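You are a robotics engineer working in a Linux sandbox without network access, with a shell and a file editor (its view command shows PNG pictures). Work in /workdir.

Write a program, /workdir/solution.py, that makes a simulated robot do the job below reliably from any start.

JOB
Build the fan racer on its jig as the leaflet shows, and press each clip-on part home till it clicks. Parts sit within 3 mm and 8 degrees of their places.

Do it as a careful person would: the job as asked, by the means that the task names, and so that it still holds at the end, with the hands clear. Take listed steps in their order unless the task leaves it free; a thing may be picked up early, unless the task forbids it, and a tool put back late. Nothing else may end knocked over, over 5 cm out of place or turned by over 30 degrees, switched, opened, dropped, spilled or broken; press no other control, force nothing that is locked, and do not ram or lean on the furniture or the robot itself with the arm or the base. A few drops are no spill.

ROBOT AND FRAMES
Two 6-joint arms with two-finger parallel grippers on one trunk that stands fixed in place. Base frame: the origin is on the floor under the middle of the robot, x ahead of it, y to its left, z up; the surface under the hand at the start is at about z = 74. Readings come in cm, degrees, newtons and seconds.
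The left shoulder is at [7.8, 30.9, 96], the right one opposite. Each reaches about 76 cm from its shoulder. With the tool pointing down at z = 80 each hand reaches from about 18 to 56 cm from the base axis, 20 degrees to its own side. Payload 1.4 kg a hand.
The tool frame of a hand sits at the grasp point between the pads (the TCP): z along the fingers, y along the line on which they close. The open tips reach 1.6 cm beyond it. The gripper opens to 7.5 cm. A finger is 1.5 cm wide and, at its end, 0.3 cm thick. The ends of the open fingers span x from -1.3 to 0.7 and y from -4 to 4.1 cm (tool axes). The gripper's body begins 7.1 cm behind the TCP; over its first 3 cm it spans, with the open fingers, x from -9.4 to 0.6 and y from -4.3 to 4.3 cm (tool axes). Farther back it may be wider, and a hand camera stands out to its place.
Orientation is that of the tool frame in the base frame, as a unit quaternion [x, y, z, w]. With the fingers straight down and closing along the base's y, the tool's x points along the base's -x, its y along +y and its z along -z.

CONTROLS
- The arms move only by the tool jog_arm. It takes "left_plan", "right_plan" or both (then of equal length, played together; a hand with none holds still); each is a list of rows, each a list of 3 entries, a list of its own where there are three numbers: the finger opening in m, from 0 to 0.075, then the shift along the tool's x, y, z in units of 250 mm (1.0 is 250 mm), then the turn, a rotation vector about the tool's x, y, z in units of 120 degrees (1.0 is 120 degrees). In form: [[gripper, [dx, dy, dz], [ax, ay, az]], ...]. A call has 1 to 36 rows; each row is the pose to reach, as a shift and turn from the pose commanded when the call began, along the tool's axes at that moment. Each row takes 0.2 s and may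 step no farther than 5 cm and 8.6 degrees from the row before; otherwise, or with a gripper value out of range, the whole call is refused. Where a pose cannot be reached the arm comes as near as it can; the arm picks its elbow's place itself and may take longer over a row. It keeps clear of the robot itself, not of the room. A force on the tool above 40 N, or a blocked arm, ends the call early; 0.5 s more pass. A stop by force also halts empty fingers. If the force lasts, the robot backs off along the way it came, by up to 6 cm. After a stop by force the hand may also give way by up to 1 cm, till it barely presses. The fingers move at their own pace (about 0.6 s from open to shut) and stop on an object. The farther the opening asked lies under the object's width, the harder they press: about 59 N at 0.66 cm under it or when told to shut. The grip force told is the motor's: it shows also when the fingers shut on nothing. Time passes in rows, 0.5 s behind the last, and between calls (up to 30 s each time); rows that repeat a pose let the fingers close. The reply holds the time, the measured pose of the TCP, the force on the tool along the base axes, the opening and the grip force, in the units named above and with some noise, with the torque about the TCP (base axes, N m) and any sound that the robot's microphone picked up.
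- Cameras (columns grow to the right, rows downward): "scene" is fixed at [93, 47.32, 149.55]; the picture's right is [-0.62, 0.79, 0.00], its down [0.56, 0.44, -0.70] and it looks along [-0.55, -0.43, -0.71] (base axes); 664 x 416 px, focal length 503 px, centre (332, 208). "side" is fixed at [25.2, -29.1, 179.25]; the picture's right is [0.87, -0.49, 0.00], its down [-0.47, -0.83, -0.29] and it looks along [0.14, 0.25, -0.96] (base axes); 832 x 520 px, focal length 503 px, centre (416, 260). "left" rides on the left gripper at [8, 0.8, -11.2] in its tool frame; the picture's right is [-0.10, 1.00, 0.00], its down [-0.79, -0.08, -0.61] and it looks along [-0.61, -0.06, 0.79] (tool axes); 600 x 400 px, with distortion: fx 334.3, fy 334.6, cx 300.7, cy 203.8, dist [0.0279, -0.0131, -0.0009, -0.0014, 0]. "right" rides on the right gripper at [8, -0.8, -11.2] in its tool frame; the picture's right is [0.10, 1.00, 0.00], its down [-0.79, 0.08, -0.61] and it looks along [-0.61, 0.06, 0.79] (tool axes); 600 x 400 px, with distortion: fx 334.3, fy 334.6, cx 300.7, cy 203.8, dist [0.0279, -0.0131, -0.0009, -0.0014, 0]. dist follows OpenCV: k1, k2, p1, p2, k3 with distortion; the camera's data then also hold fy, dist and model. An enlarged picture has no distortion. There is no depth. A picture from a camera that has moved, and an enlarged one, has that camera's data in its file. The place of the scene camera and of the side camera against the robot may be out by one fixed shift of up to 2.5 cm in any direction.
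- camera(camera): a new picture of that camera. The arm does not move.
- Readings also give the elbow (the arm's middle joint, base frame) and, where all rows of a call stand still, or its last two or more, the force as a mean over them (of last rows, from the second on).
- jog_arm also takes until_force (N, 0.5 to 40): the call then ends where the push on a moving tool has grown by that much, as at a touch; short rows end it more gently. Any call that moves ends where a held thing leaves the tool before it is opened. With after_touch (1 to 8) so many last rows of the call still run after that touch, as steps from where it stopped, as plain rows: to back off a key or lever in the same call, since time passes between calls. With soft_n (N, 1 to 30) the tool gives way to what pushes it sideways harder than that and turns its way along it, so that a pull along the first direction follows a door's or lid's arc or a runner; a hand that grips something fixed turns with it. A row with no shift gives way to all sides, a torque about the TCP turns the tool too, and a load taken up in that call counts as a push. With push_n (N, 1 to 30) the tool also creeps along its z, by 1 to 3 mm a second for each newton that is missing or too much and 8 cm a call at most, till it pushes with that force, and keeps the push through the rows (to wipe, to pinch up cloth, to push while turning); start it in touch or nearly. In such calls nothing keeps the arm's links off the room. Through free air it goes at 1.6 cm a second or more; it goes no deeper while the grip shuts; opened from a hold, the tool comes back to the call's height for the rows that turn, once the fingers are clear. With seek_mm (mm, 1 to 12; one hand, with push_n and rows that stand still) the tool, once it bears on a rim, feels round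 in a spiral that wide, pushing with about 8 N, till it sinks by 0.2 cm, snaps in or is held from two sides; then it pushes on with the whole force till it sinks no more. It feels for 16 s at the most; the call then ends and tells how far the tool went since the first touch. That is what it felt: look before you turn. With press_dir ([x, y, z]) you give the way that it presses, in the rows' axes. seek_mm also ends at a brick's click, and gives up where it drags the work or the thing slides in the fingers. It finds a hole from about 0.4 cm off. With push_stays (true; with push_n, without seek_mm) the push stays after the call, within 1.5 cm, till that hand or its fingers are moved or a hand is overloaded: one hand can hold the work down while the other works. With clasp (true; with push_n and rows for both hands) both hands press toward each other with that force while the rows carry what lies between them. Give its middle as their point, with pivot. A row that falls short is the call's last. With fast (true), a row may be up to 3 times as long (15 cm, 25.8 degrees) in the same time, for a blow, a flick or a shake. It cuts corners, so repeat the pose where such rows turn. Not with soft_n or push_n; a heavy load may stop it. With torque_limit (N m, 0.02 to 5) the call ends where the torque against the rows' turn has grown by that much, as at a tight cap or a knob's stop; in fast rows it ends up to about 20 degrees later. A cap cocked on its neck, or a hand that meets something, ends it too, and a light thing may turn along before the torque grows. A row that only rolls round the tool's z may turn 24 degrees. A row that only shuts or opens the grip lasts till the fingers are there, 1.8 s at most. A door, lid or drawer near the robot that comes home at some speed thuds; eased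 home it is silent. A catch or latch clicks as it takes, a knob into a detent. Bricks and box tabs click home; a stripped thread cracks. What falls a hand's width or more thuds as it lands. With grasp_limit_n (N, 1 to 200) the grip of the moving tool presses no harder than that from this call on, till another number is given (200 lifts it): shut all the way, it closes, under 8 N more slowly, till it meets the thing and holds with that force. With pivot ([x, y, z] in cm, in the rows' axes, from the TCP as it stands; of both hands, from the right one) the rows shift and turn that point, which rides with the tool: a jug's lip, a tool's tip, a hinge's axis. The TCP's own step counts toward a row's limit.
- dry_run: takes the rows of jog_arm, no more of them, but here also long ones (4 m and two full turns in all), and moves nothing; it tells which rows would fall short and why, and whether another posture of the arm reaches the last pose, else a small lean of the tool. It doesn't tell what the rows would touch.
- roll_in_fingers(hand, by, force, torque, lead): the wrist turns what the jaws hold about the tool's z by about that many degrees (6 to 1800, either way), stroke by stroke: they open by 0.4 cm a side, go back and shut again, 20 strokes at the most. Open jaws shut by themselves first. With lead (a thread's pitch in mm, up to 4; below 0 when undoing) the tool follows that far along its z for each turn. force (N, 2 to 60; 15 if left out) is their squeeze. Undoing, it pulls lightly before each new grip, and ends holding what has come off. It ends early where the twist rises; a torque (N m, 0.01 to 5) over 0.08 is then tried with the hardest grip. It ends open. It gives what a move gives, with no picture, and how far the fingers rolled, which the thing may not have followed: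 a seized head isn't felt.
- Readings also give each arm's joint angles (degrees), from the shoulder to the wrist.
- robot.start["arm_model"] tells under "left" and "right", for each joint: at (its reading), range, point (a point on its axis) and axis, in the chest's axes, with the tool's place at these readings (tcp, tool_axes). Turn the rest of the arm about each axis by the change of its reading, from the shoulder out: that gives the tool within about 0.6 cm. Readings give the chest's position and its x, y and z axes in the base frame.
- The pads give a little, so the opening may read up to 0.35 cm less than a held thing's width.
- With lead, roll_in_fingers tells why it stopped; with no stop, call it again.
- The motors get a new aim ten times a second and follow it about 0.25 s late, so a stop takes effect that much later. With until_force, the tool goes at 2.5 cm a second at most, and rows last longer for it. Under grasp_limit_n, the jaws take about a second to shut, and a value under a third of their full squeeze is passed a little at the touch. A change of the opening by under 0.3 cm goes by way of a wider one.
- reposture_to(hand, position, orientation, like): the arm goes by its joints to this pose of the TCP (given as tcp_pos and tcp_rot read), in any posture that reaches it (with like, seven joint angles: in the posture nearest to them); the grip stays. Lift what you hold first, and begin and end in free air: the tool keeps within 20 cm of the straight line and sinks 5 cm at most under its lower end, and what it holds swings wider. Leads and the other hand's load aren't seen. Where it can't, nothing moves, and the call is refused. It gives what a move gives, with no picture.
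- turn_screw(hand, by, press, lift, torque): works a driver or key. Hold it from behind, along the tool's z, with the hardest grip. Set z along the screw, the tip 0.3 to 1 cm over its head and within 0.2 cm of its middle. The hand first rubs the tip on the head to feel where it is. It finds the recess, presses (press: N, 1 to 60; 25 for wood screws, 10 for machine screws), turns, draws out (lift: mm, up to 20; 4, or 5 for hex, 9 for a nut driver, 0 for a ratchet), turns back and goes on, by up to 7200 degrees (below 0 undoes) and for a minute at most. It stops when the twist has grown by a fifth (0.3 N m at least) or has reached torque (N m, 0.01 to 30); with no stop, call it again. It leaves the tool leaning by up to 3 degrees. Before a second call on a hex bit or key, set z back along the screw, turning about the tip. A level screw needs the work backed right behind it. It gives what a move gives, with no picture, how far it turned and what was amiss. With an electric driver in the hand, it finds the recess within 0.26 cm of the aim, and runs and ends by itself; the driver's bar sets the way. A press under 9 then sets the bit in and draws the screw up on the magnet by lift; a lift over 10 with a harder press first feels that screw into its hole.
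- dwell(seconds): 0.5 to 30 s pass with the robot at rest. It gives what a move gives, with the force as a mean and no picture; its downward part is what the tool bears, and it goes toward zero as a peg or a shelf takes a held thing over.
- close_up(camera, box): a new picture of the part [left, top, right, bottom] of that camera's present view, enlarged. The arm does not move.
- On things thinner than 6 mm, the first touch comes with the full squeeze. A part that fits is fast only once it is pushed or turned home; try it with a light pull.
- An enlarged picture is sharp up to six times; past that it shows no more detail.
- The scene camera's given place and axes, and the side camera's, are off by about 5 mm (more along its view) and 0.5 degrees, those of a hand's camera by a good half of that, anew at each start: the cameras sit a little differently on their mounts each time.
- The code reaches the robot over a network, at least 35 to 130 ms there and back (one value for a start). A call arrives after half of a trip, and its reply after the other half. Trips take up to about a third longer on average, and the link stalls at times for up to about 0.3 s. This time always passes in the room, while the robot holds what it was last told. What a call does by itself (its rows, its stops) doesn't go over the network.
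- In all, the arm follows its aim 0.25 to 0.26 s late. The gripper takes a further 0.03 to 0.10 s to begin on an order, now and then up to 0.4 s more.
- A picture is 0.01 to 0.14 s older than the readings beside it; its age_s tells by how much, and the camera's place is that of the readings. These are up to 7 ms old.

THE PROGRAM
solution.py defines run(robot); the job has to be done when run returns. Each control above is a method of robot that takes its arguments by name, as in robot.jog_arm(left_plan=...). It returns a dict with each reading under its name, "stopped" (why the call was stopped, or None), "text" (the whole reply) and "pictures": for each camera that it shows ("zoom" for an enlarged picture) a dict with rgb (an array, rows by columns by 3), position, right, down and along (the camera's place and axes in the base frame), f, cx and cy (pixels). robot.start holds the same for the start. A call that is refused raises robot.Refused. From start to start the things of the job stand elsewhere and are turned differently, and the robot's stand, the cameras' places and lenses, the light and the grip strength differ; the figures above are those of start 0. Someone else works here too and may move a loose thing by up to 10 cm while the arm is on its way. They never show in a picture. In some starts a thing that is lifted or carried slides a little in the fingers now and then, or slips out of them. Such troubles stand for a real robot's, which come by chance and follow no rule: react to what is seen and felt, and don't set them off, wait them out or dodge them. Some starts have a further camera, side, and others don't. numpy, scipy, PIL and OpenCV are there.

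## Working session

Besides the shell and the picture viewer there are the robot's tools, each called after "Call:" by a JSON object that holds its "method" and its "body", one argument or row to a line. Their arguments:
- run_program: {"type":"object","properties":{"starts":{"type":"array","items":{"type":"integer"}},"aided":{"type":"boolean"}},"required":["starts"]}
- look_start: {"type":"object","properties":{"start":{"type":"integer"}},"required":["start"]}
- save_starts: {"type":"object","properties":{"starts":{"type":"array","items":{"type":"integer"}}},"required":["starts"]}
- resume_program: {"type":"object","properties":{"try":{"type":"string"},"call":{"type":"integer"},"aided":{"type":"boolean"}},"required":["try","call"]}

Start 0 reads:
time: 0.0
left_tcp_pos: [27.93, 43.78, 100.55]
left_tcp_rot: [-0.002, 1.0, 0.007, -0.002]
left_wrist_force: [0.5, -0.5, 0.7]
left_torque: [-0.02, 0.02, 0.01]
left_width: 7.49
left_grasp_force: 0.1
left_joint angles: [-27.2, 5.6, 0.0, 93.0, 81.4, 90.8, -27.0]
left_elbow: [10.08, 32.09, 122.32]
right_tcp_pos: [33.51, -21.07, 97.4]
right_tcp_rot: [0.0, 1.0, 0.005, 0.004]
right_wrist_force: [0.6, 0.4, -1.1]
right_torque: [0.03, -0.04, -0.03]
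right_width: 7.49
right_grasp_force: 0.3
right_joint angles: [15.4, 12.3, 0.0, 92.2, 74.9, 89.5, 15.4]
right_elbow: [13.4, -28.01, 121.8]
chest position: [-0.0, -0.02, 96.0]
chest axes: [[1.0, 0.0, 0.0], [0.0, 1.0, 0.0], [0.0, 0.0, 1.0]]
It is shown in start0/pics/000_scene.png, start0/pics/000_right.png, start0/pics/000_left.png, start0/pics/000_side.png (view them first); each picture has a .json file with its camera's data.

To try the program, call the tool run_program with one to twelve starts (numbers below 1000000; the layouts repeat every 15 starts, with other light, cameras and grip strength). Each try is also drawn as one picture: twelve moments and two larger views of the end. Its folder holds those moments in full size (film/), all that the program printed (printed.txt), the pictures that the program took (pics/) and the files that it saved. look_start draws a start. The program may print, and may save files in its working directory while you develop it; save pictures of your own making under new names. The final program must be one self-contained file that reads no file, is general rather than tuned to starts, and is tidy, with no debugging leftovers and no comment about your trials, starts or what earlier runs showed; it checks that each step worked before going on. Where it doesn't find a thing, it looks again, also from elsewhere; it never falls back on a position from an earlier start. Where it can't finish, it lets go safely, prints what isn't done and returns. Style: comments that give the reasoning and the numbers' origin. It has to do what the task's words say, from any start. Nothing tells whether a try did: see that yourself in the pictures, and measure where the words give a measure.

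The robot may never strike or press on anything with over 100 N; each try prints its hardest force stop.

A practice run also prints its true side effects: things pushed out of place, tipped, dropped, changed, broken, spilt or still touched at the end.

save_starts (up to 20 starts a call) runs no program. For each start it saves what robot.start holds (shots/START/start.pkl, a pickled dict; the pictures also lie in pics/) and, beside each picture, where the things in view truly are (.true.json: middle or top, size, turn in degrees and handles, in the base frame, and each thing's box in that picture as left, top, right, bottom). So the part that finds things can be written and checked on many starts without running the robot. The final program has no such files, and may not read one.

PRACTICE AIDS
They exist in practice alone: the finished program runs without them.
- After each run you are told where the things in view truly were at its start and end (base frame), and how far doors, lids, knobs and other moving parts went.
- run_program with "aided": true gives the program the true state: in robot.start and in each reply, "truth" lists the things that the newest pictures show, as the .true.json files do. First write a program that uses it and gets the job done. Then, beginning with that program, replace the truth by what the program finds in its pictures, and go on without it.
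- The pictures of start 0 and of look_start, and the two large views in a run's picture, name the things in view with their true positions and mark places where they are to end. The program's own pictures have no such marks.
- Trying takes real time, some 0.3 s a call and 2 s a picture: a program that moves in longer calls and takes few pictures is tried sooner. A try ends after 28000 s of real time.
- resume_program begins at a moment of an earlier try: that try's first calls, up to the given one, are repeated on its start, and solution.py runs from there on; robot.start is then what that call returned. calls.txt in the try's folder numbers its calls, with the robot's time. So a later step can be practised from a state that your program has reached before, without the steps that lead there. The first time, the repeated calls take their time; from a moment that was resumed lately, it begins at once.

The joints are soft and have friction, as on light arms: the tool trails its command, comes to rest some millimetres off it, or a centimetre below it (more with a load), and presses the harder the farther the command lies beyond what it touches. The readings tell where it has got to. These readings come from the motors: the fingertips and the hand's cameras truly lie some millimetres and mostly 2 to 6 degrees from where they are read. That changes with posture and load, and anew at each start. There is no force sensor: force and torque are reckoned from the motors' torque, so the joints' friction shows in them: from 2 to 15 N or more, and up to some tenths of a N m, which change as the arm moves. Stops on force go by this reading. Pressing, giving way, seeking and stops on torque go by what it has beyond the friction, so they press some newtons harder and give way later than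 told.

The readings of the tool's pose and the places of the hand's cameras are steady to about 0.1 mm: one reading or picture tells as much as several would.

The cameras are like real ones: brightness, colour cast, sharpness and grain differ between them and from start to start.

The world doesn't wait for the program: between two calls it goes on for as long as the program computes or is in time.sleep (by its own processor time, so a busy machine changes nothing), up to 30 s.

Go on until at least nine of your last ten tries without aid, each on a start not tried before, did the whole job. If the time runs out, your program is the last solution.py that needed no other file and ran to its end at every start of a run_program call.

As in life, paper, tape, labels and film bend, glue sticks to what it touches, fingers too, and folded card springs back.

```bash
cd /workdir; ls -laR . | head -50; nproc; free -g; python3 -c "import cv2, numpy, scipy; print(cv2.__version__, numpy.__version__, scipy.__version__)"; for f in start0/pics/*.json; do echo $f; cat $f; echo; done
```

```text
.:
total 16
drwxr-xr-x  4 agent agent 4096 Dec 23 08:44 .
drwxr-xr-x 22 root  root  4096 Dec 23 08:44 ..
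drwxr-xr-x  2 agent agent 4096 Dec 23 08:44 pics
drwxr-xr-x  3 agent agent 4096 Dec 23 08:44 start0

./pics:
total 8
drwxr-xr-x 2 agent agent 4096 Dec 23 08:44 .
drwxr-xr-x 4 agent agent 4096 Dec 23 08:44 ..

./start0:
total 12
drwxr-xr-x 3 agent agent 4096 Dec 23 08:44 .
drwxr-xr-x 4 agent agent 4096 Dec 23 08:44 ..
drwxr-xr-x 2 agent agent 4096 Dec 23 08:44 pics

./start0/pics:
total 1620
drwxr-xr-x 2 agent agent   4096 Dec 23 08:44 .
drwxr-xr-x 3 agent agent   4096 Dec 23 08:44 ..
-rw-r--r-- 1 agent agent    276 Jan  1  1970 000_left.json
-rw-r--r-- 1 agent agent 269241 Jan  1  1970 000_left.png
-rw-r--r-- 1 agent agent    273 Jan  1  1970 000_right.json
-rw-r--r-- 1 agent agent 284242 Jan  1  1970 000_right.png
-rw-r--r-- 1 agent agent    194 Jan  1  1970 000_scene.json
-rw-r--r-- 1 agent agent 444839 Jan  1  1970 000_scene.png
-rw-r--r-- 1 agent agent    194 Jan  1  1970 000_side.json
-rw-r--r-- 1 agent agent 628228 Jan  1  1970 000_side.png
2
               total        used        free      shared  buff/cache   available
Mem:               3           0           3           0           0           3
Swap:              0           0           0
4.12.0 2.3.5 1.16.1
start0/pics/000_left.json
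{"position": [19.96, 44.38, 111.75], "right": [0.0935, 0.9955, 0.0127], "down": [0.7907, -0.0821, 0.6067], "along": [0.605, -0.0467, -0.7948], "f": 334.3, "cx": 300.7, "cy": 203.8, "fy": 334.6, "dist": [0.0279, -0.0131, -0.0009, -0.0014, 0], "model": "radial", "age_s": 0.029}
start0/pics/000_right.json
{"position": [25.4, -21.98, 108.5], "right": [-0.0977, 0.9952, 0.0099], "down": [0.7815, 0.0705, 0.62], "along": [0.6163, 0.0683, -0.7846], "f": 334.3, "cx": 300.7, "cy": 203.8, "fy": 334.6, "dist": [0.0279, -0.0131, -0.0009, -0.0014, 0], "model": "radial", "age_s": 0.045}
start0/pics/000_scene.json
{"position": [93.0, 47.32, 149.55], "right": [-0.6188, 0.7855, 0.0], "down": [0.5611, 0.4421, -0.6998], "along": [-0.5497, -0.433, -0.7144], "f": 502.7, "cx": 332.0, "cy": 208.0, "age_s": 0.045}
start0/pics/000_side.json
{"position": [25.2, -29.1, 179.25], "right": [0.8696, -0.4937, 0.0], "down": [-0.4725, -0.8322, -0.2902], "along": [0.1433, 0.2523, -0.957], "f": 503.1, "cx": 416.0, "cy": 260.0, "age_s": 0.031}
```

View /workdir/start0/pics/000_scene.png

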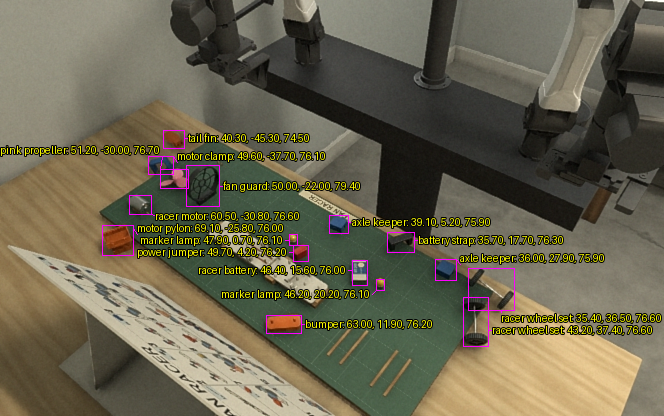

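View /workdir/start0/pics/000_side.png

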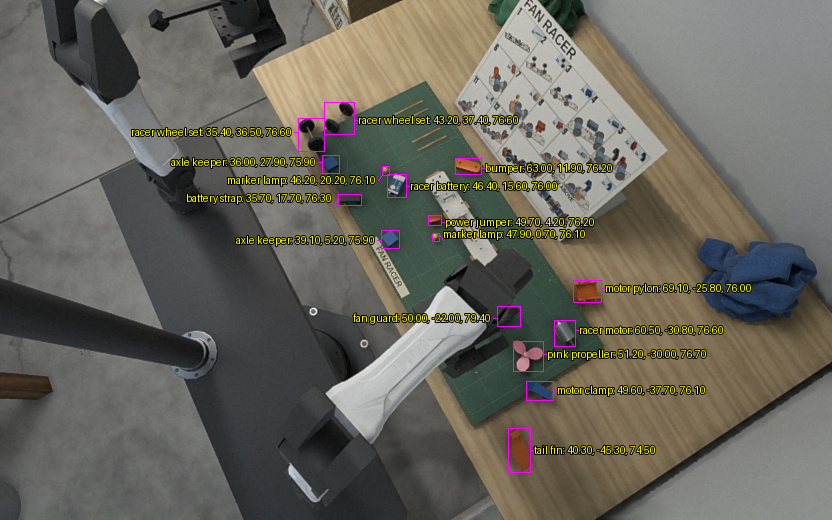

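View /workdir/start0/pics/000_left.png

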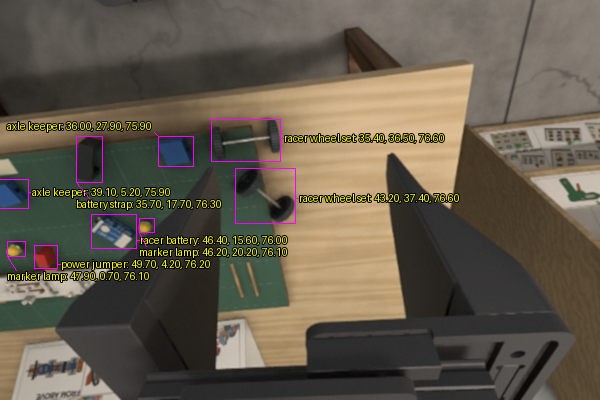

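View /workdir/start0/pics/000_right.png

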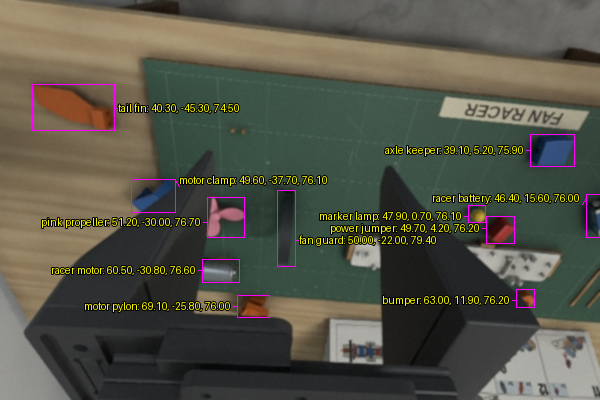

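Call:
{"method": "save_starts", "body": {
  "starts": [0,1,2,3,4,5,6,7,8,9,10,11,12,13,14]
}}

```text
shots/0: start.pkl, pics/000_scene.true.json, pics/000_right.true.json, pics/000_left.true.json, pics/000_side.true.json
shots/1: start.pkl, pics/000_scene.true.json, pics/000_right.true.json, pics/000_left.true.json, pics/000_side.true.json
shots/2: start.pkl, pics/000_scene.true.json, pics/000_right.true.json, pics/000_left.true.json, pics/000_side.true.json
shots/3: start.pkl, pics/000_scene.true.json, pics/000_right.true.json, pics/000_left.true.json, pics/000_side.true.json
shots/4: start.pkl, pics/000_scene.true.json, pics/000_right.true.json, pics/000_left.true.json, pics/000_side.true.json
shots/5: start.pkl, pics/000_scene.true.json, pics/000_right.true.json, pics/000_left.true.json, pics/000_side.true.json
shots/6: start.pkl, pics/000_scene.true.json, pics/000_right.true.json, pics/000_left.true.json, pics/000_side.true.json
shots/7: start.pkl, pics/000_scene.true.json, pics/000_right.true.json, pics/000_left.true.json, pics/000_side.true.json
shots/8: start.pkl, pics/000_scene.true.json, pics/000_right.true.json, pics/000_left.true.json, pics/000_side.true.json
shots/9: start.pkl, pics/000_scene.true.json, pics/000_right.true.json, pics/000_left.true.json, pics/000_side.true.json
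shots/10: start.pkl, pics/000_scene.true.json, pics/000_right.true.json, pics/000_left.true.json, pics/000_side.true.json
shots/11: start.pkl, pics/000_scene.true.json, pics/000_right.true.json, pics/000_left.true.json, pics/000_side.true.json
shots/12: start.pkl, pics/000_scene.true.json, pics/000_right.true.json, pics/000_left.true.json, pics/000_side.true.json
shots/13: start.pkl, pics/000_scene.true.json, pics/000_right.true.json, pics/000_left.true.json, pics/000_side.true.json
shots/14: start.pkl, pics/000_scene.true.json, pics/000_right.true.json, pics/000_left.true.json, pics/000_side.true.json
```

```bash
cd /workdir; ls -la shots/0 shots/0/pics; cat shots/0/pics/000_scene.true.json; echo; python3 -c "
import pickle
s=pickle.load(open('shots/0/start.pkl','rb'))
for k,v in s.items():
    if k=='pictures':
        for c,p in v.items(): print(c,{a:(b.shape if hasattr(b,'shape') and a=='rgb' else b) for a,b in p.items()})
    else: print(k,':',v)
"
```

```text
shots/0:
total 3504
drwxr-xr-x  3 agent agent    4096 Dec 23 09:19 .
drwxr-xr-x 17 agent agent    4096 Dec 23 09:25 ..
drwxr-xr-x  2 agent agent    4096 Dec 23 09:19 pics
-rw-r--r--  1 agent agent 3571817 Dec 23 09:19 start.pkl

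shots/0/pics:
total 1628
drwxr-xr-x 2 agent agent   4096 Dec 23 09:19 .
drwxr-xr-x 3 agent agent   4096 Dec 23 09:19 ..
-rw-r--r-- 1 agent agent    276 Jan  1  1970 000_left.json
-rw-r--r-- 1 agent agent 266912 Jan  1  1970 000_left.png
-rw-r--r-- 1 agent agent   2424 Jan  1  1970 000_left.true.json
-rw-r--r-- 1 agent agent    273 Jan  1  1970 000_right.json
-rw-r--r-- 1 agent agent 279625 Jan  1  1970 000_right.png
-rw-r--r-- 1 agent agent   2488 Jan  1  1970 000_right.true.json
-rw-r--r-- 1 agent agent    194 Jan  1  1970 000_scene.json
-rw-r--r-- 1 agent agent 439887 Jan  1  1970 000_scene.png
-rw-r--r-- 1 agent agent   2635 Jan  1  1970 000_scene.true.json
-rw-r--r-- 1 agent agent    194 Jan  1  1970 000_side.json
-rw-r--r-- 1 agent agent 629705 Jan  1  1970 000_side.png
-rw-r--r-- 1 agent agent   2635 Jan  1  1970 000_side.true.json
{"time_s": 0.0, "things": [{"name": "racer wheel set", "centre": [35.4, 36.5, 76.6], "size": [3.8, 7.2, 3.8], "yaw": 177.0, "tilt": 11, "foot_top_z": [74.0, 79.1], "box": [468, 268, 514, 310]}, {"name": "racer wheel set", "centre": [43.2, 37.4, 76.6], "size": [3.8, 7.2, 3.8], "yaw": 122.0, "tilt": 11, "foot_top_z": [74.0, 79.1], "box": [463, 297, 488, 346]}, {"name": "racer battery", "centre": [46.4, 15.6, 76.0], "size": [4.8, 2.6, 1.7], "yaw": -143.0, "tilt": 0, "foot_top_z": [75.2, 76.9], "box": [352, 260, 367, 285]}, {"name": "racer motor", "centre": [60.5, -30.8, 76.6], "size": [2.7, 2.7, 5.7], "yaw": -180.0, "tilt": 90, "foot_top_z": [75.2, 77.9], "box": [129, 195, 151, 214]}, {"name": "axle keeper", "centre": [39.1, 5.2, 75.9], "size": [2.8, 2.8, 1.5], "yaw": -171.0, "tilt": 0, "foot_top_z": [75.2, 76.7], "box": [329, 215, 348, 233]}, {"name": "axle keeper", "centre": [36.0, 27.9, 75.9], "size": [2.8, 2.8, 1.5], "yaw": 4.0, "tilt":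 0, "foot_top_z": [75.2, 76.7], "box": [435, 259, 456, 280]}, {"name": "bumper", "centre": [63.0, 11.9, 76.2], "size": [2.4, 5.8, 2.0], "yaw": 43.0, "tilt": 0, "foot_top_z": [75.2, 77.2], "box": [266, 315, 301, 333]}, {"name": "marker lamp", "centre": [47.9, 0.7, 76.1], "size": [1.5, 1.4, 1.8], "yaw": 125.0, "tilt": 0, "foot_top_z": [75.2, 77.0], "box": [289, 234, 297, 245]}, {"name": "marker lamp", "centre": [46.2, 20.2, 76.1], "size": [1.5, 1.4, 1.8], "yaw": -173.0, "tilt": 0, "foot_top_z": [75.2, 77.0], "box": [376, 279, 384, 290]}, {"name": "battery strap", "centre": [35.7, 17.7, 76.3], "size": [1.6, 4.9, 2.2], "yaw": -119.0, "tilt": 0, "foot_top_z": [75.2, 77.4], "box": [387, 232, 414, 252]}, {"name": "power jumper", "centre": [49.7, 4.2, 76.2], "size": [1.4, 2.6, 2.0], "yaw": -106.0, "tilt": 0, "foot_top_z": [75.2, 77.2], "box": [293, 245, 308, 261]}, {"name": "motor pylon", "centre": [69.1, -25.8, 76.0], "size": [4.5, 4.2, 4.0], "yaw": 158.0, "tilt": 0, "foot_top_z": [74.0, 78.0], "box": [102, 225, 133, 255]}, {"name": "motor clamp", "centre": [49.6, -37.7, 76.1], "size": [1.8, 4.2, 3.0], "yaw": 34.0, "tilt": 17, "foot_top_z": [74.0, 78.1], "box": [148, 156, 173, 174]}, {"name": "pink propeller", "centre": [51.2, -30.0, 76.7], "size": [5.8, 6.2, 1.0], "yaw": -90.0, "tilt": 0, "foot_top_z": [76.2, 77.2], "box": [160, 169, 188, 188]}, {"name": "fan guard", "centre": [50.0, -22.0, 79.4], "size": [1.2, 7.8, 8.4], "yaw": -90.0, "tilt": 0, "foot_top_z": [75.2, 83.6], "box": [186, 165, 219, 206]}, {"name": "tail fin", "centre": [40.3, -45.3, 74.5], "size": [3.4, 1.6, 7.4], "yaw": 179.0, "tilt": 96, "foot_top_z": [73.3, 75.7], "box": [163, 130, 184, 148]}]}
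stopped : None
text : time: 0.0
left_tcp_pos: [27.93, 43.78, 100.55]
left_tcp_rot: [-0.002, 1.0, 0.007, -0.002]
left_wrist_force: [0.5, -0.5, 0.7]
left_torque: [-0.02, 0.02, 0.01]
left_width: 7.49
left_grasp_force: 0.1
left_joint angles: [-27.2, 5.6, 0.0, 93.0, 81.4, 90.8, -27.0]
left_elbow: [10.08, 32.09, 122.32]
right_tcp_pos: [33.51, -21.07, 97.4]
right_tcp_rot: [0.0, 1.0, 0.005, 0.004]
right_wrist_force: [0.6, 0.4, -1.1]
right_torque: [0.03, -0.04, -0.03]
right_width: 7.49
right_grasp_force: 0.3
right_joint angles: [15.4, 12.3, 0.0, 92.2, 74.9, 89.5, 15.4]
right_elbow: [13.4, -28.01, 121.8]
chest position: [-0.0, -0.02, 96.0]
chest axes: [[1.0, 0.0, 0.0], [0.0, 1.0, 0.0], [0.0, 0.0, 1.0]]
time : 0.0
left_tcp_pos : [27.93, 43.78, 100.55]
left_tcp_rot : [-0.002, 1.0, 0.007, -0.002]
left_wrist_force : [0.5, -0.5, 0.7]
left_torque : [-0.02, 0.02, 0.01]
left_width : 7.49
left_grasp_force : 0.1
left_joint angles : [-27.2, 5.6, 0.0, 93.0, 81.4, 90.8, -27.0]
left_elbow : [10.08, 32.09, 122.32]
right_tcp_pos : [33.51, -21.07, 97.4]
right_tcp_rot : [0.0, 1.0, 0.005, 0.004]
right_wrist_force : [0.6, 0.4, -1.1]
right_torque : [0.03, -0.04, -0.03]
right_width : 7.49
right_grasp_force : 0.3
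right_joint angles : [15.4, 12.3, 0.0, 92.2, 74.9, 89.5, 15.4]
right_elbow : [13.4, -28.01, 121.8]
chest position : [-0.0, -0.02, 96.0]
chest axes : [[1.0, 0.0, 0.0], [0.0, 1.0, 0.0], [0.0, 0.0, 1.0]]
scene {'position': array([ 93.  ,  47.32, 149.55]), 'right': array([-0.6188,  0.7855,  0.    ]), 'down': array([ 0.5611,  0.4421, -0.6998]), 'along': array([-0.5497, -0.433 , -0.7144]), 'f': 502.7, 'cx': 332.0, 'cy': 208.0, 'age_s': 0.045, 'rgb': (416, 664, 3)}
right {'position': array([ 25.4 , -21.98, 108.5 ]), 'right': array([-0.0977,  0.9952,  0.0099]), 'down': array([0.7815, 0.0705, 0.62  ]), 'along': array([ 0.6163,  0.0683, -0.7846]), 'f': 334.3, 'cx': 300.7, 'cy': 203.8, 'fy': 334.6, 'dist': array([ 0.0279, -0.0131, -0.0009, -0.0014,  0.    ]), 'model': 'radial', 'age_s': 0.045, 'rgb': (400, 600, 3)}
left {'position': array([ 19.96,  44.38, 111.75]), 'right': array([0.0935, 0.9955, 0.0127]), 'down': array([ 0.7907, -0.0821,  0.6067]), 'along': array([ 0.605 , -0.0467, -0.7948]), 'f': 334.3, 'cx': 300.7, 'cy': 203.8, 'fy': 334.6, 'dist': array([ 0.0279, -0.0131, -0.0009, -0.0014,  0.    ]), 'model': 'radial', 'age_s': 0.029, 'rgb': (400, 600, 3)}
side {'position': array([ 25.2 , -29.1 , 179.25]), 'right': array([ 0.8696, -0.4937,  0.    ]), 'down': array([-0.4725, -0.8322, -0.2902]), 'along': array([ 0.1433,  0.2523, -0.957 ]), 'f': 503.1, 'cx': 416.0, 'cy': 260.0, 'age_s': 0.031, 'rgb': (520, 832, 3)}
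arm_model : {'left': {'at': [-27.22, 5.61, 0.0, 92.96, 81.38, 90.82, -27.0], 'range': [[-148.0, 173.0], [-88.0, 118.0], [0.0, 0.0], [2.0, 175.0], [-88.0, 88.0], [2.0, 178.0], [-118.0, 118.0]], 'point': [[6.0, 30.0, -4.09], [7.78, 30.91, 0.0], [7.78, 30.91, 0.0], [10.08, 32.09, 26.27], [32.41, 43.59, 28.56], [35.93, 45.4, 21.16], [32.4, 43.64, 17.63]], 'axis': [[0.0, 0.0, -1.0], [-0.4575, 0.8892, 0.0], [0.0, 0.0, 0.0], [-0.4575, 0.8892, 0.0], [-0.4575, 0.8892, 0.0], [0.8892, 0.4575, 0.0009], [0.0058, -0.0131, 0.9999]], 'slides': [False, False, False, False, False, False, False], 'tcp': [27.92, 43.79, 4.55], 'tool_axes': [[-1.0, -0.0039, 0.0057], [-0.0038, 0.9999, 0.0132], [-0.0058, 0.0131, -0.9999]]}, 'right': {'at': [15.43, 12.33, 0.0, 92.16, 74.87, 89.55, 15.44], 'range': [[-148.0, 173.0], [-88.0, 118.0], [0.0, 0.0], [2.0, 175.0], [-88.0, 88.0], [2.0, 178.0], [-118.0, 118.0]], 'point': [[6.0, -30.0, -4.09], [7.93, -29.47, 0.0], [7.93, -29.47, 0.0], [13.36, -27.97, 25.79], [37.68, -21.26, 25.47], [41.56, -20.19, 18.11], [37.79, -21.2, 14.54]], 'axis': [[0.0, 0.0, 1.0], [-0.266, 0.964, 0.0], [0.0, 0.0, 0.0], [-0.266, 0.964, 0.0], [-0.266, 0.964, 0.0], [-0.9639, -0.266, -0.0112], [0.0087, 0.0106, -0.9999]], 'slides': [False, False, False, False, False, False, False], 'tcp': [33.5, -21.06, 1.4], 'tool_axes': [[-1.0, 0.0001, -0.0087], [0.0001, 0.9999, 0.0106], [0.0087, 0.0106, -0.9999]]}}
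```

```bash
cd /workdir; cat > solution.py <<'EOF'
import numpy as np
def run(robot):
    print(robot.start.get('truth'))
    print([a for a in dir(robot) if not a.startswith('_')])
    for box in ([450,0,670,210],[470,0,590,100],[450,50,570,150],[520,50,640,150],[560,100,680,200],[490,110,610,210],[400,160,520,280],[290,90,410,210],[480,260,620,400]):
        r=robot.close_up(camera='side',box=box)
        print(r['text'])
        print({k:(v.shape if k=='rgb' else v) for k,v in r['pictures']['zoom'].items()})
    for box in ([240,235,350,315],[90,120,230,260]):
        r=robot.close_up(camera='scene',box=box)
EOF
```

```text
(no output)
```

Call:
{"method": "run_program", "body": {
  "starts": [0],
  "aided": true
}}

```text
start 0: the program ran to its end; ended at 1 s after 11 calls; force stops 0; side effects: none; picture: runs/002_start0/film.png
truly, at the start (base frame, cm): racer wheel set middle [35.4, 36.5, 76.6], turned 177.0 degrees; racer wheel set middle [43.2, 37.4, 76.6], turned 122.0 degrees; racer battery middle [46.4, 15.6, 76.0], turned -143.0 degrees; racer motor middle [60.5, -30.8, 76.6], turned -180.0 degrees; axle keeper middle [39.1, 5.2, 75.9], turned -171.0 degrees; axle keeper middle [36.0, 27.9, 75.9], turned 4.0 degrees; bumper middle [63.0, 11.9, 76.2], turned 43.0 degrees; marker lamp middle [47.9, 0.7, 76.1], turned 125.0 degrees; marker lamp middle [46.2, 20.2, 76.1], turned -173.0 degrees; battery strap middle [35.7, 17.7, 76.3], turned -119.0 degrees; power jumper middle [49.7, 4.2, 76.2], turned -106.0 degrees; motor pylon middle [69.1, -25.8, 76.0], turned 158.0 degrees; motor clamp middle [49.6, -37.7, 76.1], turned 34.0 degrees; pink propeller middle [51.2, -30.0, 76.7], turned -90.0 degrees; fan guard middle [50.0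, -22.0, 79.4], turned -90.0 degrees; tail fin middle [40.3, -45.3, 74.5], turned 179.0 degrees
truly, at the end (base frame, cm): racer wheel set middle [35.4, 36.5, 76.6], turned 177.0 degrees; racer wheel set middle [43.2, 37.4, 76.6], turned 122.0 degrees; racer battery middle [46.4, 15.6, 76.0], turned -143.0 degrees; racer motor middle [60.5, -30.8, 76.6], turned -180.0 degrees; axle keeper middle [39.1, 5.2, 75.9], turned -171.0 degrees; axle keeper middle [36.0, 27.9, 75.9], turned 4.0 degrees; bumper middle [63.0, 11.9, 76.2], turned 43.0 degrees; marker lamp middle [47.9, 0.7, 76.1], turned 125.0 degrees; marker lamp middle [46.2, 20.2, 76.1], turned -173.0 degrees; battery strap middle [35.7, 17.7, 76.3], turned -119.0 degrees; power jumper middle [49.7, 4.2, 76.2], turned -106.0 degrees; motor pylon middle [69.1, -25.8, 76.0], turned 158.0 degrees; motor clamp middle [49.6, -37.7, 76.1], turned 34.0 degrees; pink propeller middle [51.2, -30.0, 76.7], turned -90.0 degrees; fan guard middle [50.0, -22.0, 79.4], turned -90.0 degrees; tail fin middle [40.3, -45.3, 74.5], turned 179.0 degrees
: 1245.8, 'cx': 59.4, 'cy': 643.8, 'age_s': 0.031, 'rgb': (520, 832, 3)}
5.20 times; it has an f, cx and cy of its own
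{'position': array([ 25.2 , -29.1 , 179.25]), 'right': array([ 0.8696, -0.4937,  0.    ]), 'down': array([-0.4725, -0.8322, -0.2902]), 'along': array([ 0.1433,  0.2523, -0.957 ]), 'f': 2616.2, 'cx': -176.8, 'cy': 1352.0, 'age_s': 0.028, 'rgb': (520, 832, 3)}
5.20 times; it has an f, cx and cy of its own
{'position': array([ 25.2 , -29.1 , 179.25]), 'right': array([ 0.8696, -0.4937,  0.    ]), 'down': array([-0.4725, -0.8322, -0.2902]), 'along': array([ 0.1433,  0.2523, -0.957 ]), 'f': 2616.2, 'cx': -72.8, 'cy': 1092.0, 'age_s': 0.047, 'rgb': (520, 832, 3)}
5.20 times; it has an f, cx and cy of its own
{'position': array([ 25.2 , -29.1 , 179.25]), 'right': array([ 0.8696, -0.4937,  0.    ]), 'down': array([-0.4725, -0.8322, -0.2902]), 'along': array([ 0.1433,  0.2523, -0.957 ]), 'f': 2616.2, 'cx': -436.8, 'cy': 1092.0, 'age_s': 0.034, 'rgb': (520, 832, 3)}
5.20 times; it has an f, cx and cy of its own
{'position': array([ 25.2 , -29.1 , 179.25]), 'right': array([ 0.8696, -0.4937,  0.    ]), 'down': array([-0.4725, -0.8322, -0.2902]), 'along': array([ 0.1433,  0.2523, -0.957 ]), 'f': 2616.2, 'cx': -644.8, 'cy': 832.0, 'age_s': 0.02, 'rgb': (520, 832, 3)}
5.20 times; it has an f, cx and cy of its own
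{'position': array([ 25.2 , -29.1 , 179.25]), 'right': array([ 0.8696, -0.4937,  0.    ]), 'down': array([-0.4725, -0.8322, -0.2902]), 'along': array([ 0.1433,  0.2523, -0.957 ]), 'f': 2616.2, 'cx': -280.8, 'cy': 780.0, 'age_s': 0.04, 'rgb': (520, 832, 3)}
4.33 times; it has an f, cx and cy of its own
{'position': array([ 25.2 , -29.1 , 179.25]), 'right': array([ 0.8696, -0.4937,  0.    ]), 'down': array([-0.4725, -0.8322, -0.2902]), 'along': array([ 0.1433,  0.2523, -0.957 ]), 'f': 2180.2, 'cx': 225.3, 'cy': 433.3, 'age_s': 0.026, 'rgb': (520, 832, 3)}
4.33 times; it has an f, cx and cy of its own
{'position': array([ 25.2 , -29.1 , 179.25]), 'right': array([ 0.8696, -0.4937,  0.    ]), 'down': array([-0.4725, -0.8322, -0.2902]), 'along': array([ 0.1433,  0.2523, -0.957 ]), 'f': 2180.2, 'cx': 702.0, 'cy': 736.7, 'age_s': 0.033, 'rgb': (520, 832, 3)}
3.71 times; it has an f, cx and cy of its own
{'position': array([ 25.2 , -29.1 , 179.25]), 'right': array([ 0.8696, -0.4937,  0.    ]), 'down': array([-0.4725, -0.8322, -0.2902]), 'along': array([ 0.1433,  0.2523, -0.957 ]), 'f': 1868.7, 'cx': -81.7, 'cy': 0.0, 'age_s': 0.029, 'rgb': (520, 832, 3)}
```

```bash
cd /workdir; ls -R runs/002_start0; head -c 3000 runs/002_start0/printed.txt | tail -c 1200; cat runs/002_start0/calls.txt
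```

```text
runs/002_start0:
calls.txt
film
film.png
pics
printed.txt
solution.py

runs/002_start0/film:
00_0s.png
01_0s.png
02_0s.png
03_0s.png
04_0s.png
05_0s.png
06_1s.png
07_1s.png
08_1s.png
09_1s.png
10_1s.png
11_1s.png

runs/002_start0/pics:
000_left.json
000_left.png
000_right.json
000_right.png
000_scene.json
000_scene.png
000_side.json
000_side.png
001_zoom.json
001_zoom.png
002_zoom.json
002_zoom.png
003_zoom.json
003_zoom.png
004_zoom.json
004_zoom.png
005_zoom.json
005_zoom.png
006_zoom.json
006_zoom.png
007_zoom.json
007_zoom.png
008_zoom.json
008_zoom.png
009_zoom.json
009_zoom.png
010_zoom.json
010_zoom.png
011_zoom.json
011_zoom.png
, 'size': [5.8, 6.2, 1.0], 'yaw': -90.0, 'tilt': 0, 'foot_top_z': [76.2, 77.2]}, {'name': 'fan guard', 'centre': [50.0, -22.0, 79.4], 'size': [1.2, 7.8, 8.4], 'yaw': -90.0, 'tilt': 0, 'foot_top_z': [75.2, 83.6]}, {'name': 'tail fin', 'centre': [40.3, -45.3, 74.5], 'size': [3.4, 1.6, 7.4], 'yaw': 179.0, 'tilt': 96, 'foot_top_z': [73.3, 75.7]}]
['Refused', 'start']
2.48 times; it has an f, cx and cy of its own
{'position': array([ 25.2 , -29.1 , 179.25]), 'right': array([ 0.8696, -0.4937,  0.    ]), 'down': array([-0.4725, -0.8322, -0.2902]), 'along': array([ 0.1433,  0.2523, -0.957 ]), 'f': 1245.8, 'cx': 59.4, 'cy': 643.8, 'age_s': 0.031, 'rgb': (520, 832, 3)}
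5.20 times; it has an f, cx and cy of its own
{'position': array([ 25.2 , -29.1 , 179.25]), 'right': array([ 0.8696, -0.4937,  0.    ]), 'down': array([-0.4725, -0.8322, -0.2902]), 'along': array([ 0.1433,  0.2523, -0.957 ]), 'f': 2616.2, 'cx': -176.8, 'cy': 1352.0, 'age_s': 0.028, 'rgb': (520, 832, 3)}
5.20 times; it has an f, cx and cy of its own
{'position': array([ 25.2 , -29.1 , 179.25]), 'right': array([ 0.8696, -0.4937,  0.    ]), 'down': array([-0.4725, -0.8322, -0.2902]), 'along': array([ 0.1433,  0.2523, -0.957 ]), '1 0.1 s close_up
2 0.2 s close_up
3 0.3 s close_up
4 0.5 s close_up
5 0.6 s close_up
6 0.7 s close_up
7 0.8 s close_up
8 1.0 s close_up
9 1.1 s close_up
10 1.2 s close_up
11 1.4 s close_up
```

View /workdir/runs/002_start0/film.png

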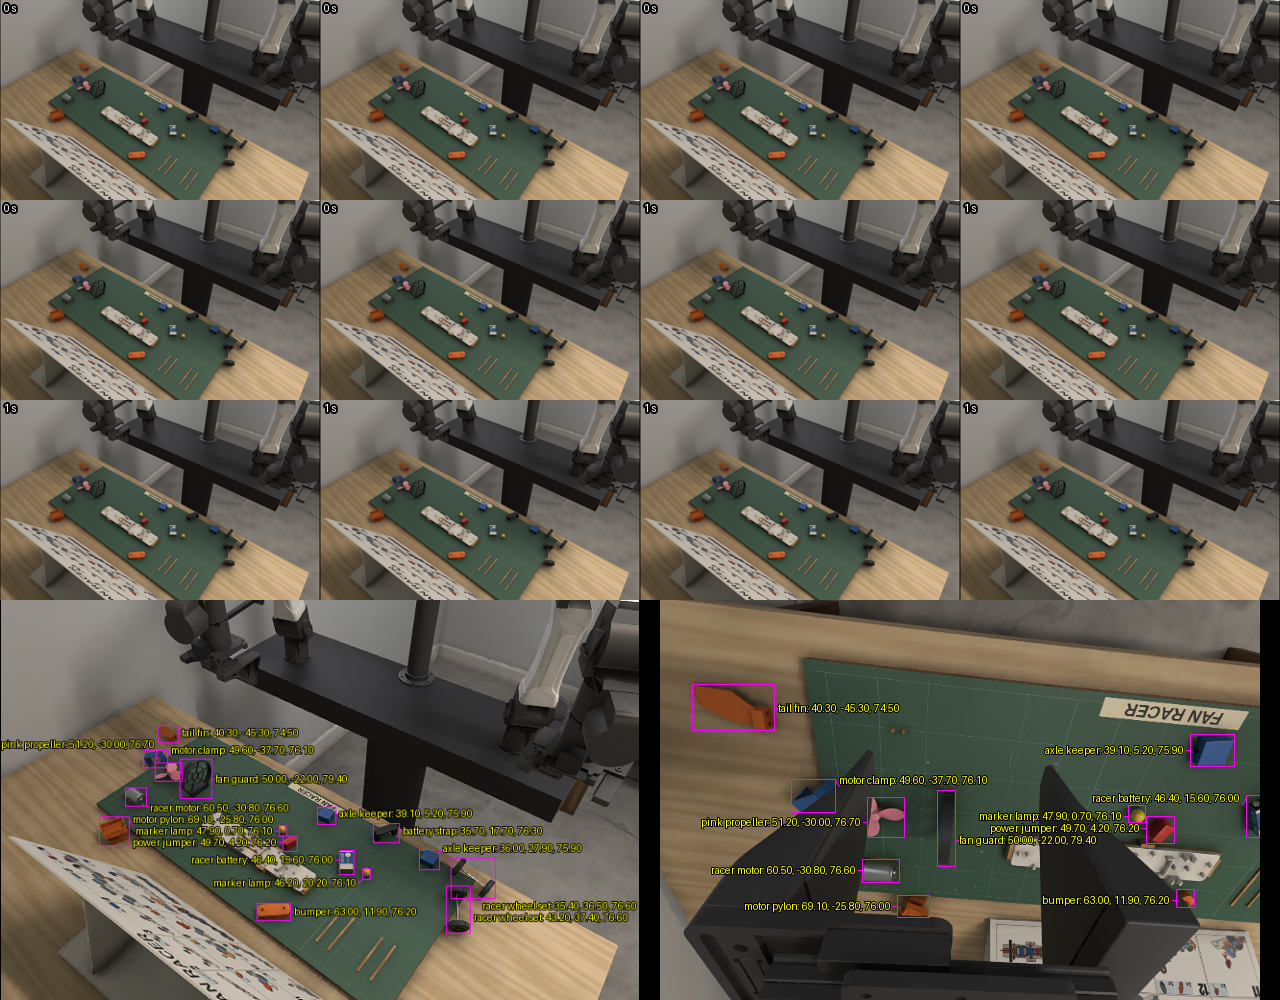

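View /workdir/runs/002_start0/pics/001_zoom.png

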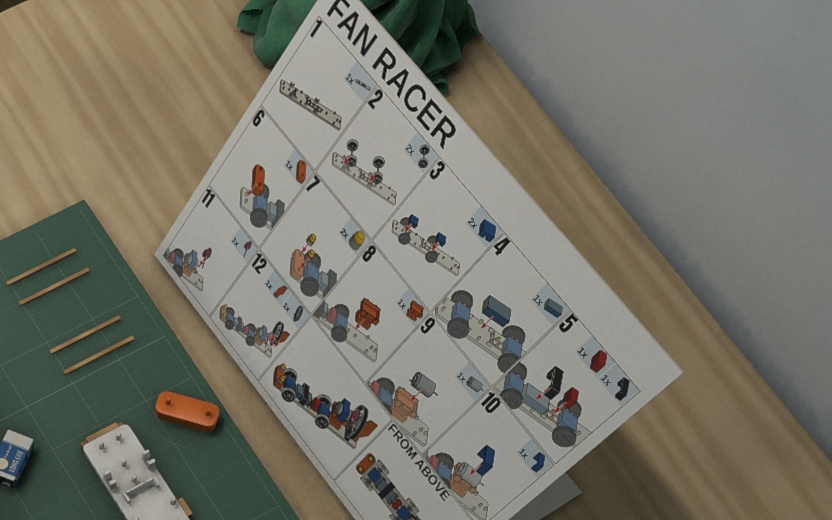

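View /workdir/runs/002_start0/pics/003_zoom.png

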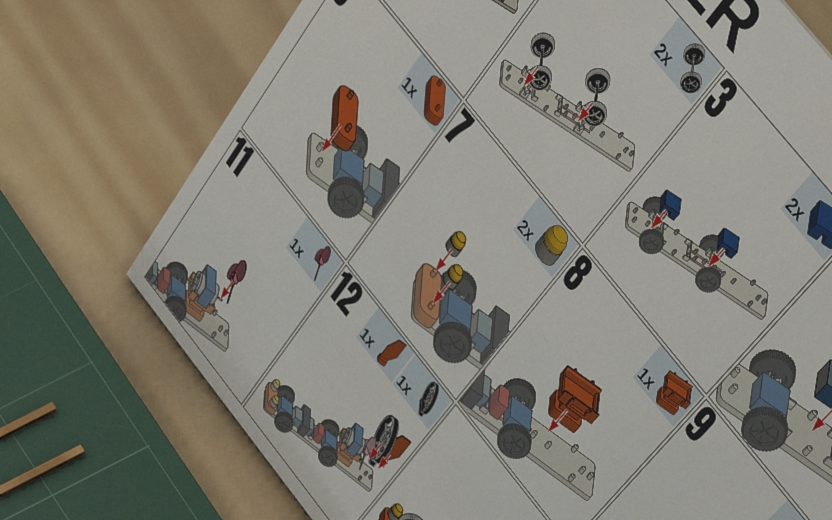

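View /workdir/runs/002_start0/pics/007_zoom.png

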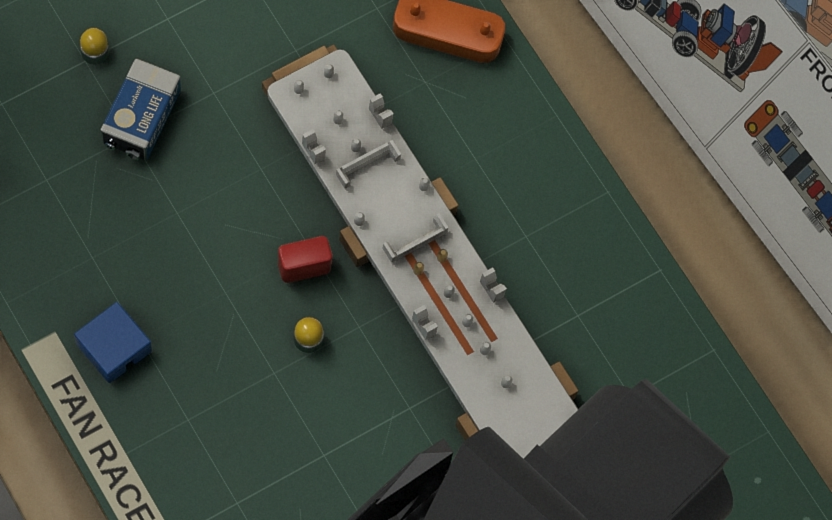

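View /workdir/runs/002_start0/pics/010_zoom.png

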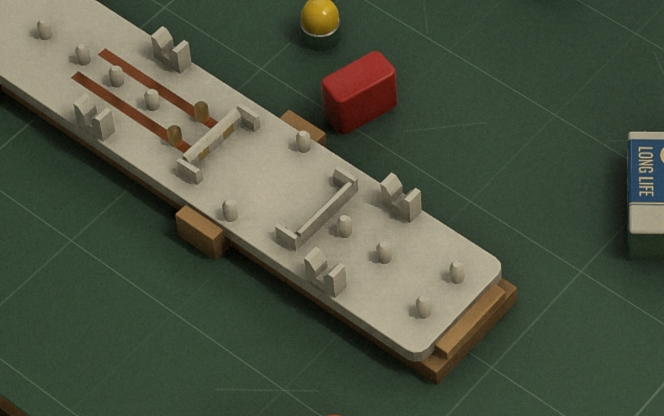

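```bash
cd /workdir; mkdir -p dev; cat > dev/sheet.py <<'EOF'
import pickle,cv2,numpy as np,json,os
ims=[]
for s in range(15):
    d=pickle.load(open(f'shots/{s}/start.pkl','rb'))
    print(s,list(d['pictures'].keys()),d['left_tcp_pos'],d['right_tcp_pos'],d['chest position'])
    for c in ('scene','side'):
        if c in d['pictures']:
            p=d['pictures'][c]; print('   ',c,p['position'],p['along'],p['f'],p['rgb'].shape)
    ims.append(d['pictures']['scene']['rgb'][...,::-1])
for k in range(2):
    sub=ims[k*8:k*8+8]
    sub=[cv2.resize(i,(664,416)) for i in sub]
    while len(sub)<9: sub.append(np.zeros_like(sub[0]))
    cv2.imwrite(f'dev/sheet{k}.png',np.vstack([np.hstack(sub[i*3:i*3+3]) for i in range(3)]))
EOF
python3 dev/sheet.py
```

```text
0 ['scene', 'right', 'left', 'side'] [27.93, 43.78, 100.55] [33.51, -21.07, 97.4] [-0.0, -0.02, 96.0]
    scene [ 93.    47.32 149.55] [-0.5497 -0.433  -0.7144] 502.7 (416, 664, 3)
    side [ 25.2  -29.1  179.25] [ 0.1433  0.2523 -0.957 ] 503.1 (520, 832, 3)
1 ['scene', 'right', 'left', 'side'] [26.6, 5.82, 101.48] [34.45, -28.64, 97.45] [-0.01, -0.01, 96.01]
    scene [ 80.68  37.19 161.01] [-0.4436 -0.3444 -0.8274] 510.1 (416, 664, 3)
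    side [-36.06  75.16 217.83] [ 0.4432 -0.4389 -0.7816] 714.3 (520, 832, 3)
2 ['scene', 'right', 'left', 'side'] [30.73, 12.73, 97.47] [30.68, -12.9, 99.54] [-0.01, 0.0, 95.99]
    scene [ 37.45  74.41 149.45] [ 0.0019 -0.7106 -0.7036] 431.8 (416, 664, 3)
    side [ 88.07 -43.52 151.69] [-0.4626  0.4786 -0.7463] 525.2 (520, 832, 3)
3 ['scene', 'right', 'left', 'side'] [25.34, 10.56, 102.02] [26.82, -45.9, 99.47] [0.0, 0.0, 96.0]
    scene [106.02 -12.46 159.58] [-0.6138  0.1396 -0.7771] 468.4 (416, 664, 3)
    side [ 21.78   2.13 181.17] [ 0.2697 -0.0739 -0.9601] 637.0 (520, 832, 3)
4 ['scene', 'right', 'left', 'side'] [29.94, 39.76, 97.22] [32.35, -22.49, 100.29] [0.02, -0.0, 96.0]
    scene [ 83.77  25.33 165.24] [-0.43   -0.3109 -0.8476] 478.3 (416, 664, 3)
    side [  6.77  40.53 165.42] [ 0.3753 -0.4952 -0.7835] 714.3 (520, 832, 3)
5 ['scene', 'right', 'left', 'side'] [30.47, 13.36, 97.49] [25.18, -47.39, 97.29] [0.0, 0.0, 96.0]
    scene [ 35.81  75.04 145.72] [ 0.096  -0.7072 -0.7004] 409.0 (416, 664, 3)
    side [ 97.08 -45.32 152.77] [-0.5178  0.4592 -0.7218] 677.4 (520, 832, 3)
6 ['scene', 'right', 'left', 'side'] [32.08, 10.0, 97.49] [35.93, -23.22, 97.46] [-0.0, -0.02, 96.0]
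    scene [ 76.31 -61.05 149.28] [-0.4192  0.5346 -0.7338] 407.0 (416, 664, 3)
    side [ 24.73 -31.6  174.34] [ 0.0961  0.2065 -0.9737] 587.0 (520, 832, 3)
7 ['scene', 'right', 'left', 'side'] [26.33, 46.69, 101.98] [29.64, -15.38, 97.44] [0.01, 0.01, 96.0]
    scene [ 85.72 -30.1  161.89] [-0.4772  0.2839 -0.8317] 442.9 (416, 664, 3)
    side [-49.92 143.63 228.85] [ 0.4417 -0.6361 -0.6327] 714.3 (520, 832, 3)
8 ['scene', 'right', 'left', 'side'] [26.7, 45.57, 97.32] [29.01, -16.54, 100.5] [0.0, 0.01, 96.0]
    scene [ 60.9   62.57 152.59] [-0.1824 -0.6273 -0.7571] 437.8 (416, 664, 3)
    side [-49.3   85.89 201.66] [ 0.5161 -0.4986 -0.6964] 714.3 (520, 832, 3)
9 ['scene', 'right', 'left', 'side'] [27.07, 4.26, 97.58] [29.47, -15.75, 97.43] [-0.01, 0.01, 95.99]
    scene [ 92.23 -33.64 153.34] [-0.5773  0.3011 -0.759 ] 479.0 (416, 664, 3)
    side [ 18.47  70.61 144.26] [ 0.2703 -0.7161 -0.6435] 565.7 (520, 832, 3)
10 ['scene', 'right', 'left', 'side'] [34.02, 19.79, 97.51] [28.88, -42.13, 97.19] [-0.01, -0.0, 96.02]
    scene [ 99.05  11.14 164.46] [-0.5613 -0.0511 -0.826 ] 500.3 (416, 664, 3)
    side [ 13.25  53.38 164.4 ] [ 0.3512 -0.4005 -0.8463] 455.1 (520, 832, 3)
11 ['scene', 'right', 'left', 'side'] [27.76, 43.94, 97.34] [34.33, -19.85, 97.43] [-0.0, 0.01, 96.01]
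    scene [ 69.18 -60.02 161.02] [-0.2251  0.5046 -0.8335] 411.5 (416, 664, 3)
    side [ 23.47  55.44 161.3 ] [ 0.2663 -0.6215 -0.7368] 618.2 (520, 832, 3)
12 ['scene', 'right', 'left', 'side'] [30.55, 13.42, 97.55] [34.54, -19.48, 97.41] [-0.01, -0.0, 96.01]
    scene [ 94.29  10.19 160.33] [-0.5704 -0.0867 -0.8168] 567.5 (416, 664, 3)
    side [-10.42  92.65 218.55] [ 0.2917 -0.5335 -0.7939] 714.3 (520, 832, 3)
13 ['scene', 'right', 'left', 'side'] [28.14, 43.25, 97.21] [29.85, -15.76, 101.48] [0.01, 0.01, 96.01]
    scene [ 78.04  59.15 154.95] [-0.3821 -0.6053 -0.6983] 467.2 (416, 664, 3)
    side [-31.33 105.61 204.66] [ 0.3763 -0.6296 -0.6797] 714.3 (520, 832, 3)
14 ['scene', 'right', 'left', 'side'] [28.36, 42.8, 100.49] [29.64, -15.44, 100.01] [0.01, -0.02, 96.0]
    scene [ 90.65  40.07 163.64] [-0.4609 -0.3971 -0.7937] 483.9 (416, 664, 3)
    side [  3.87 -25.   217.17] [ 0.2511  0.1459 -0.9569] 714.3 (520, 832, 3)
```

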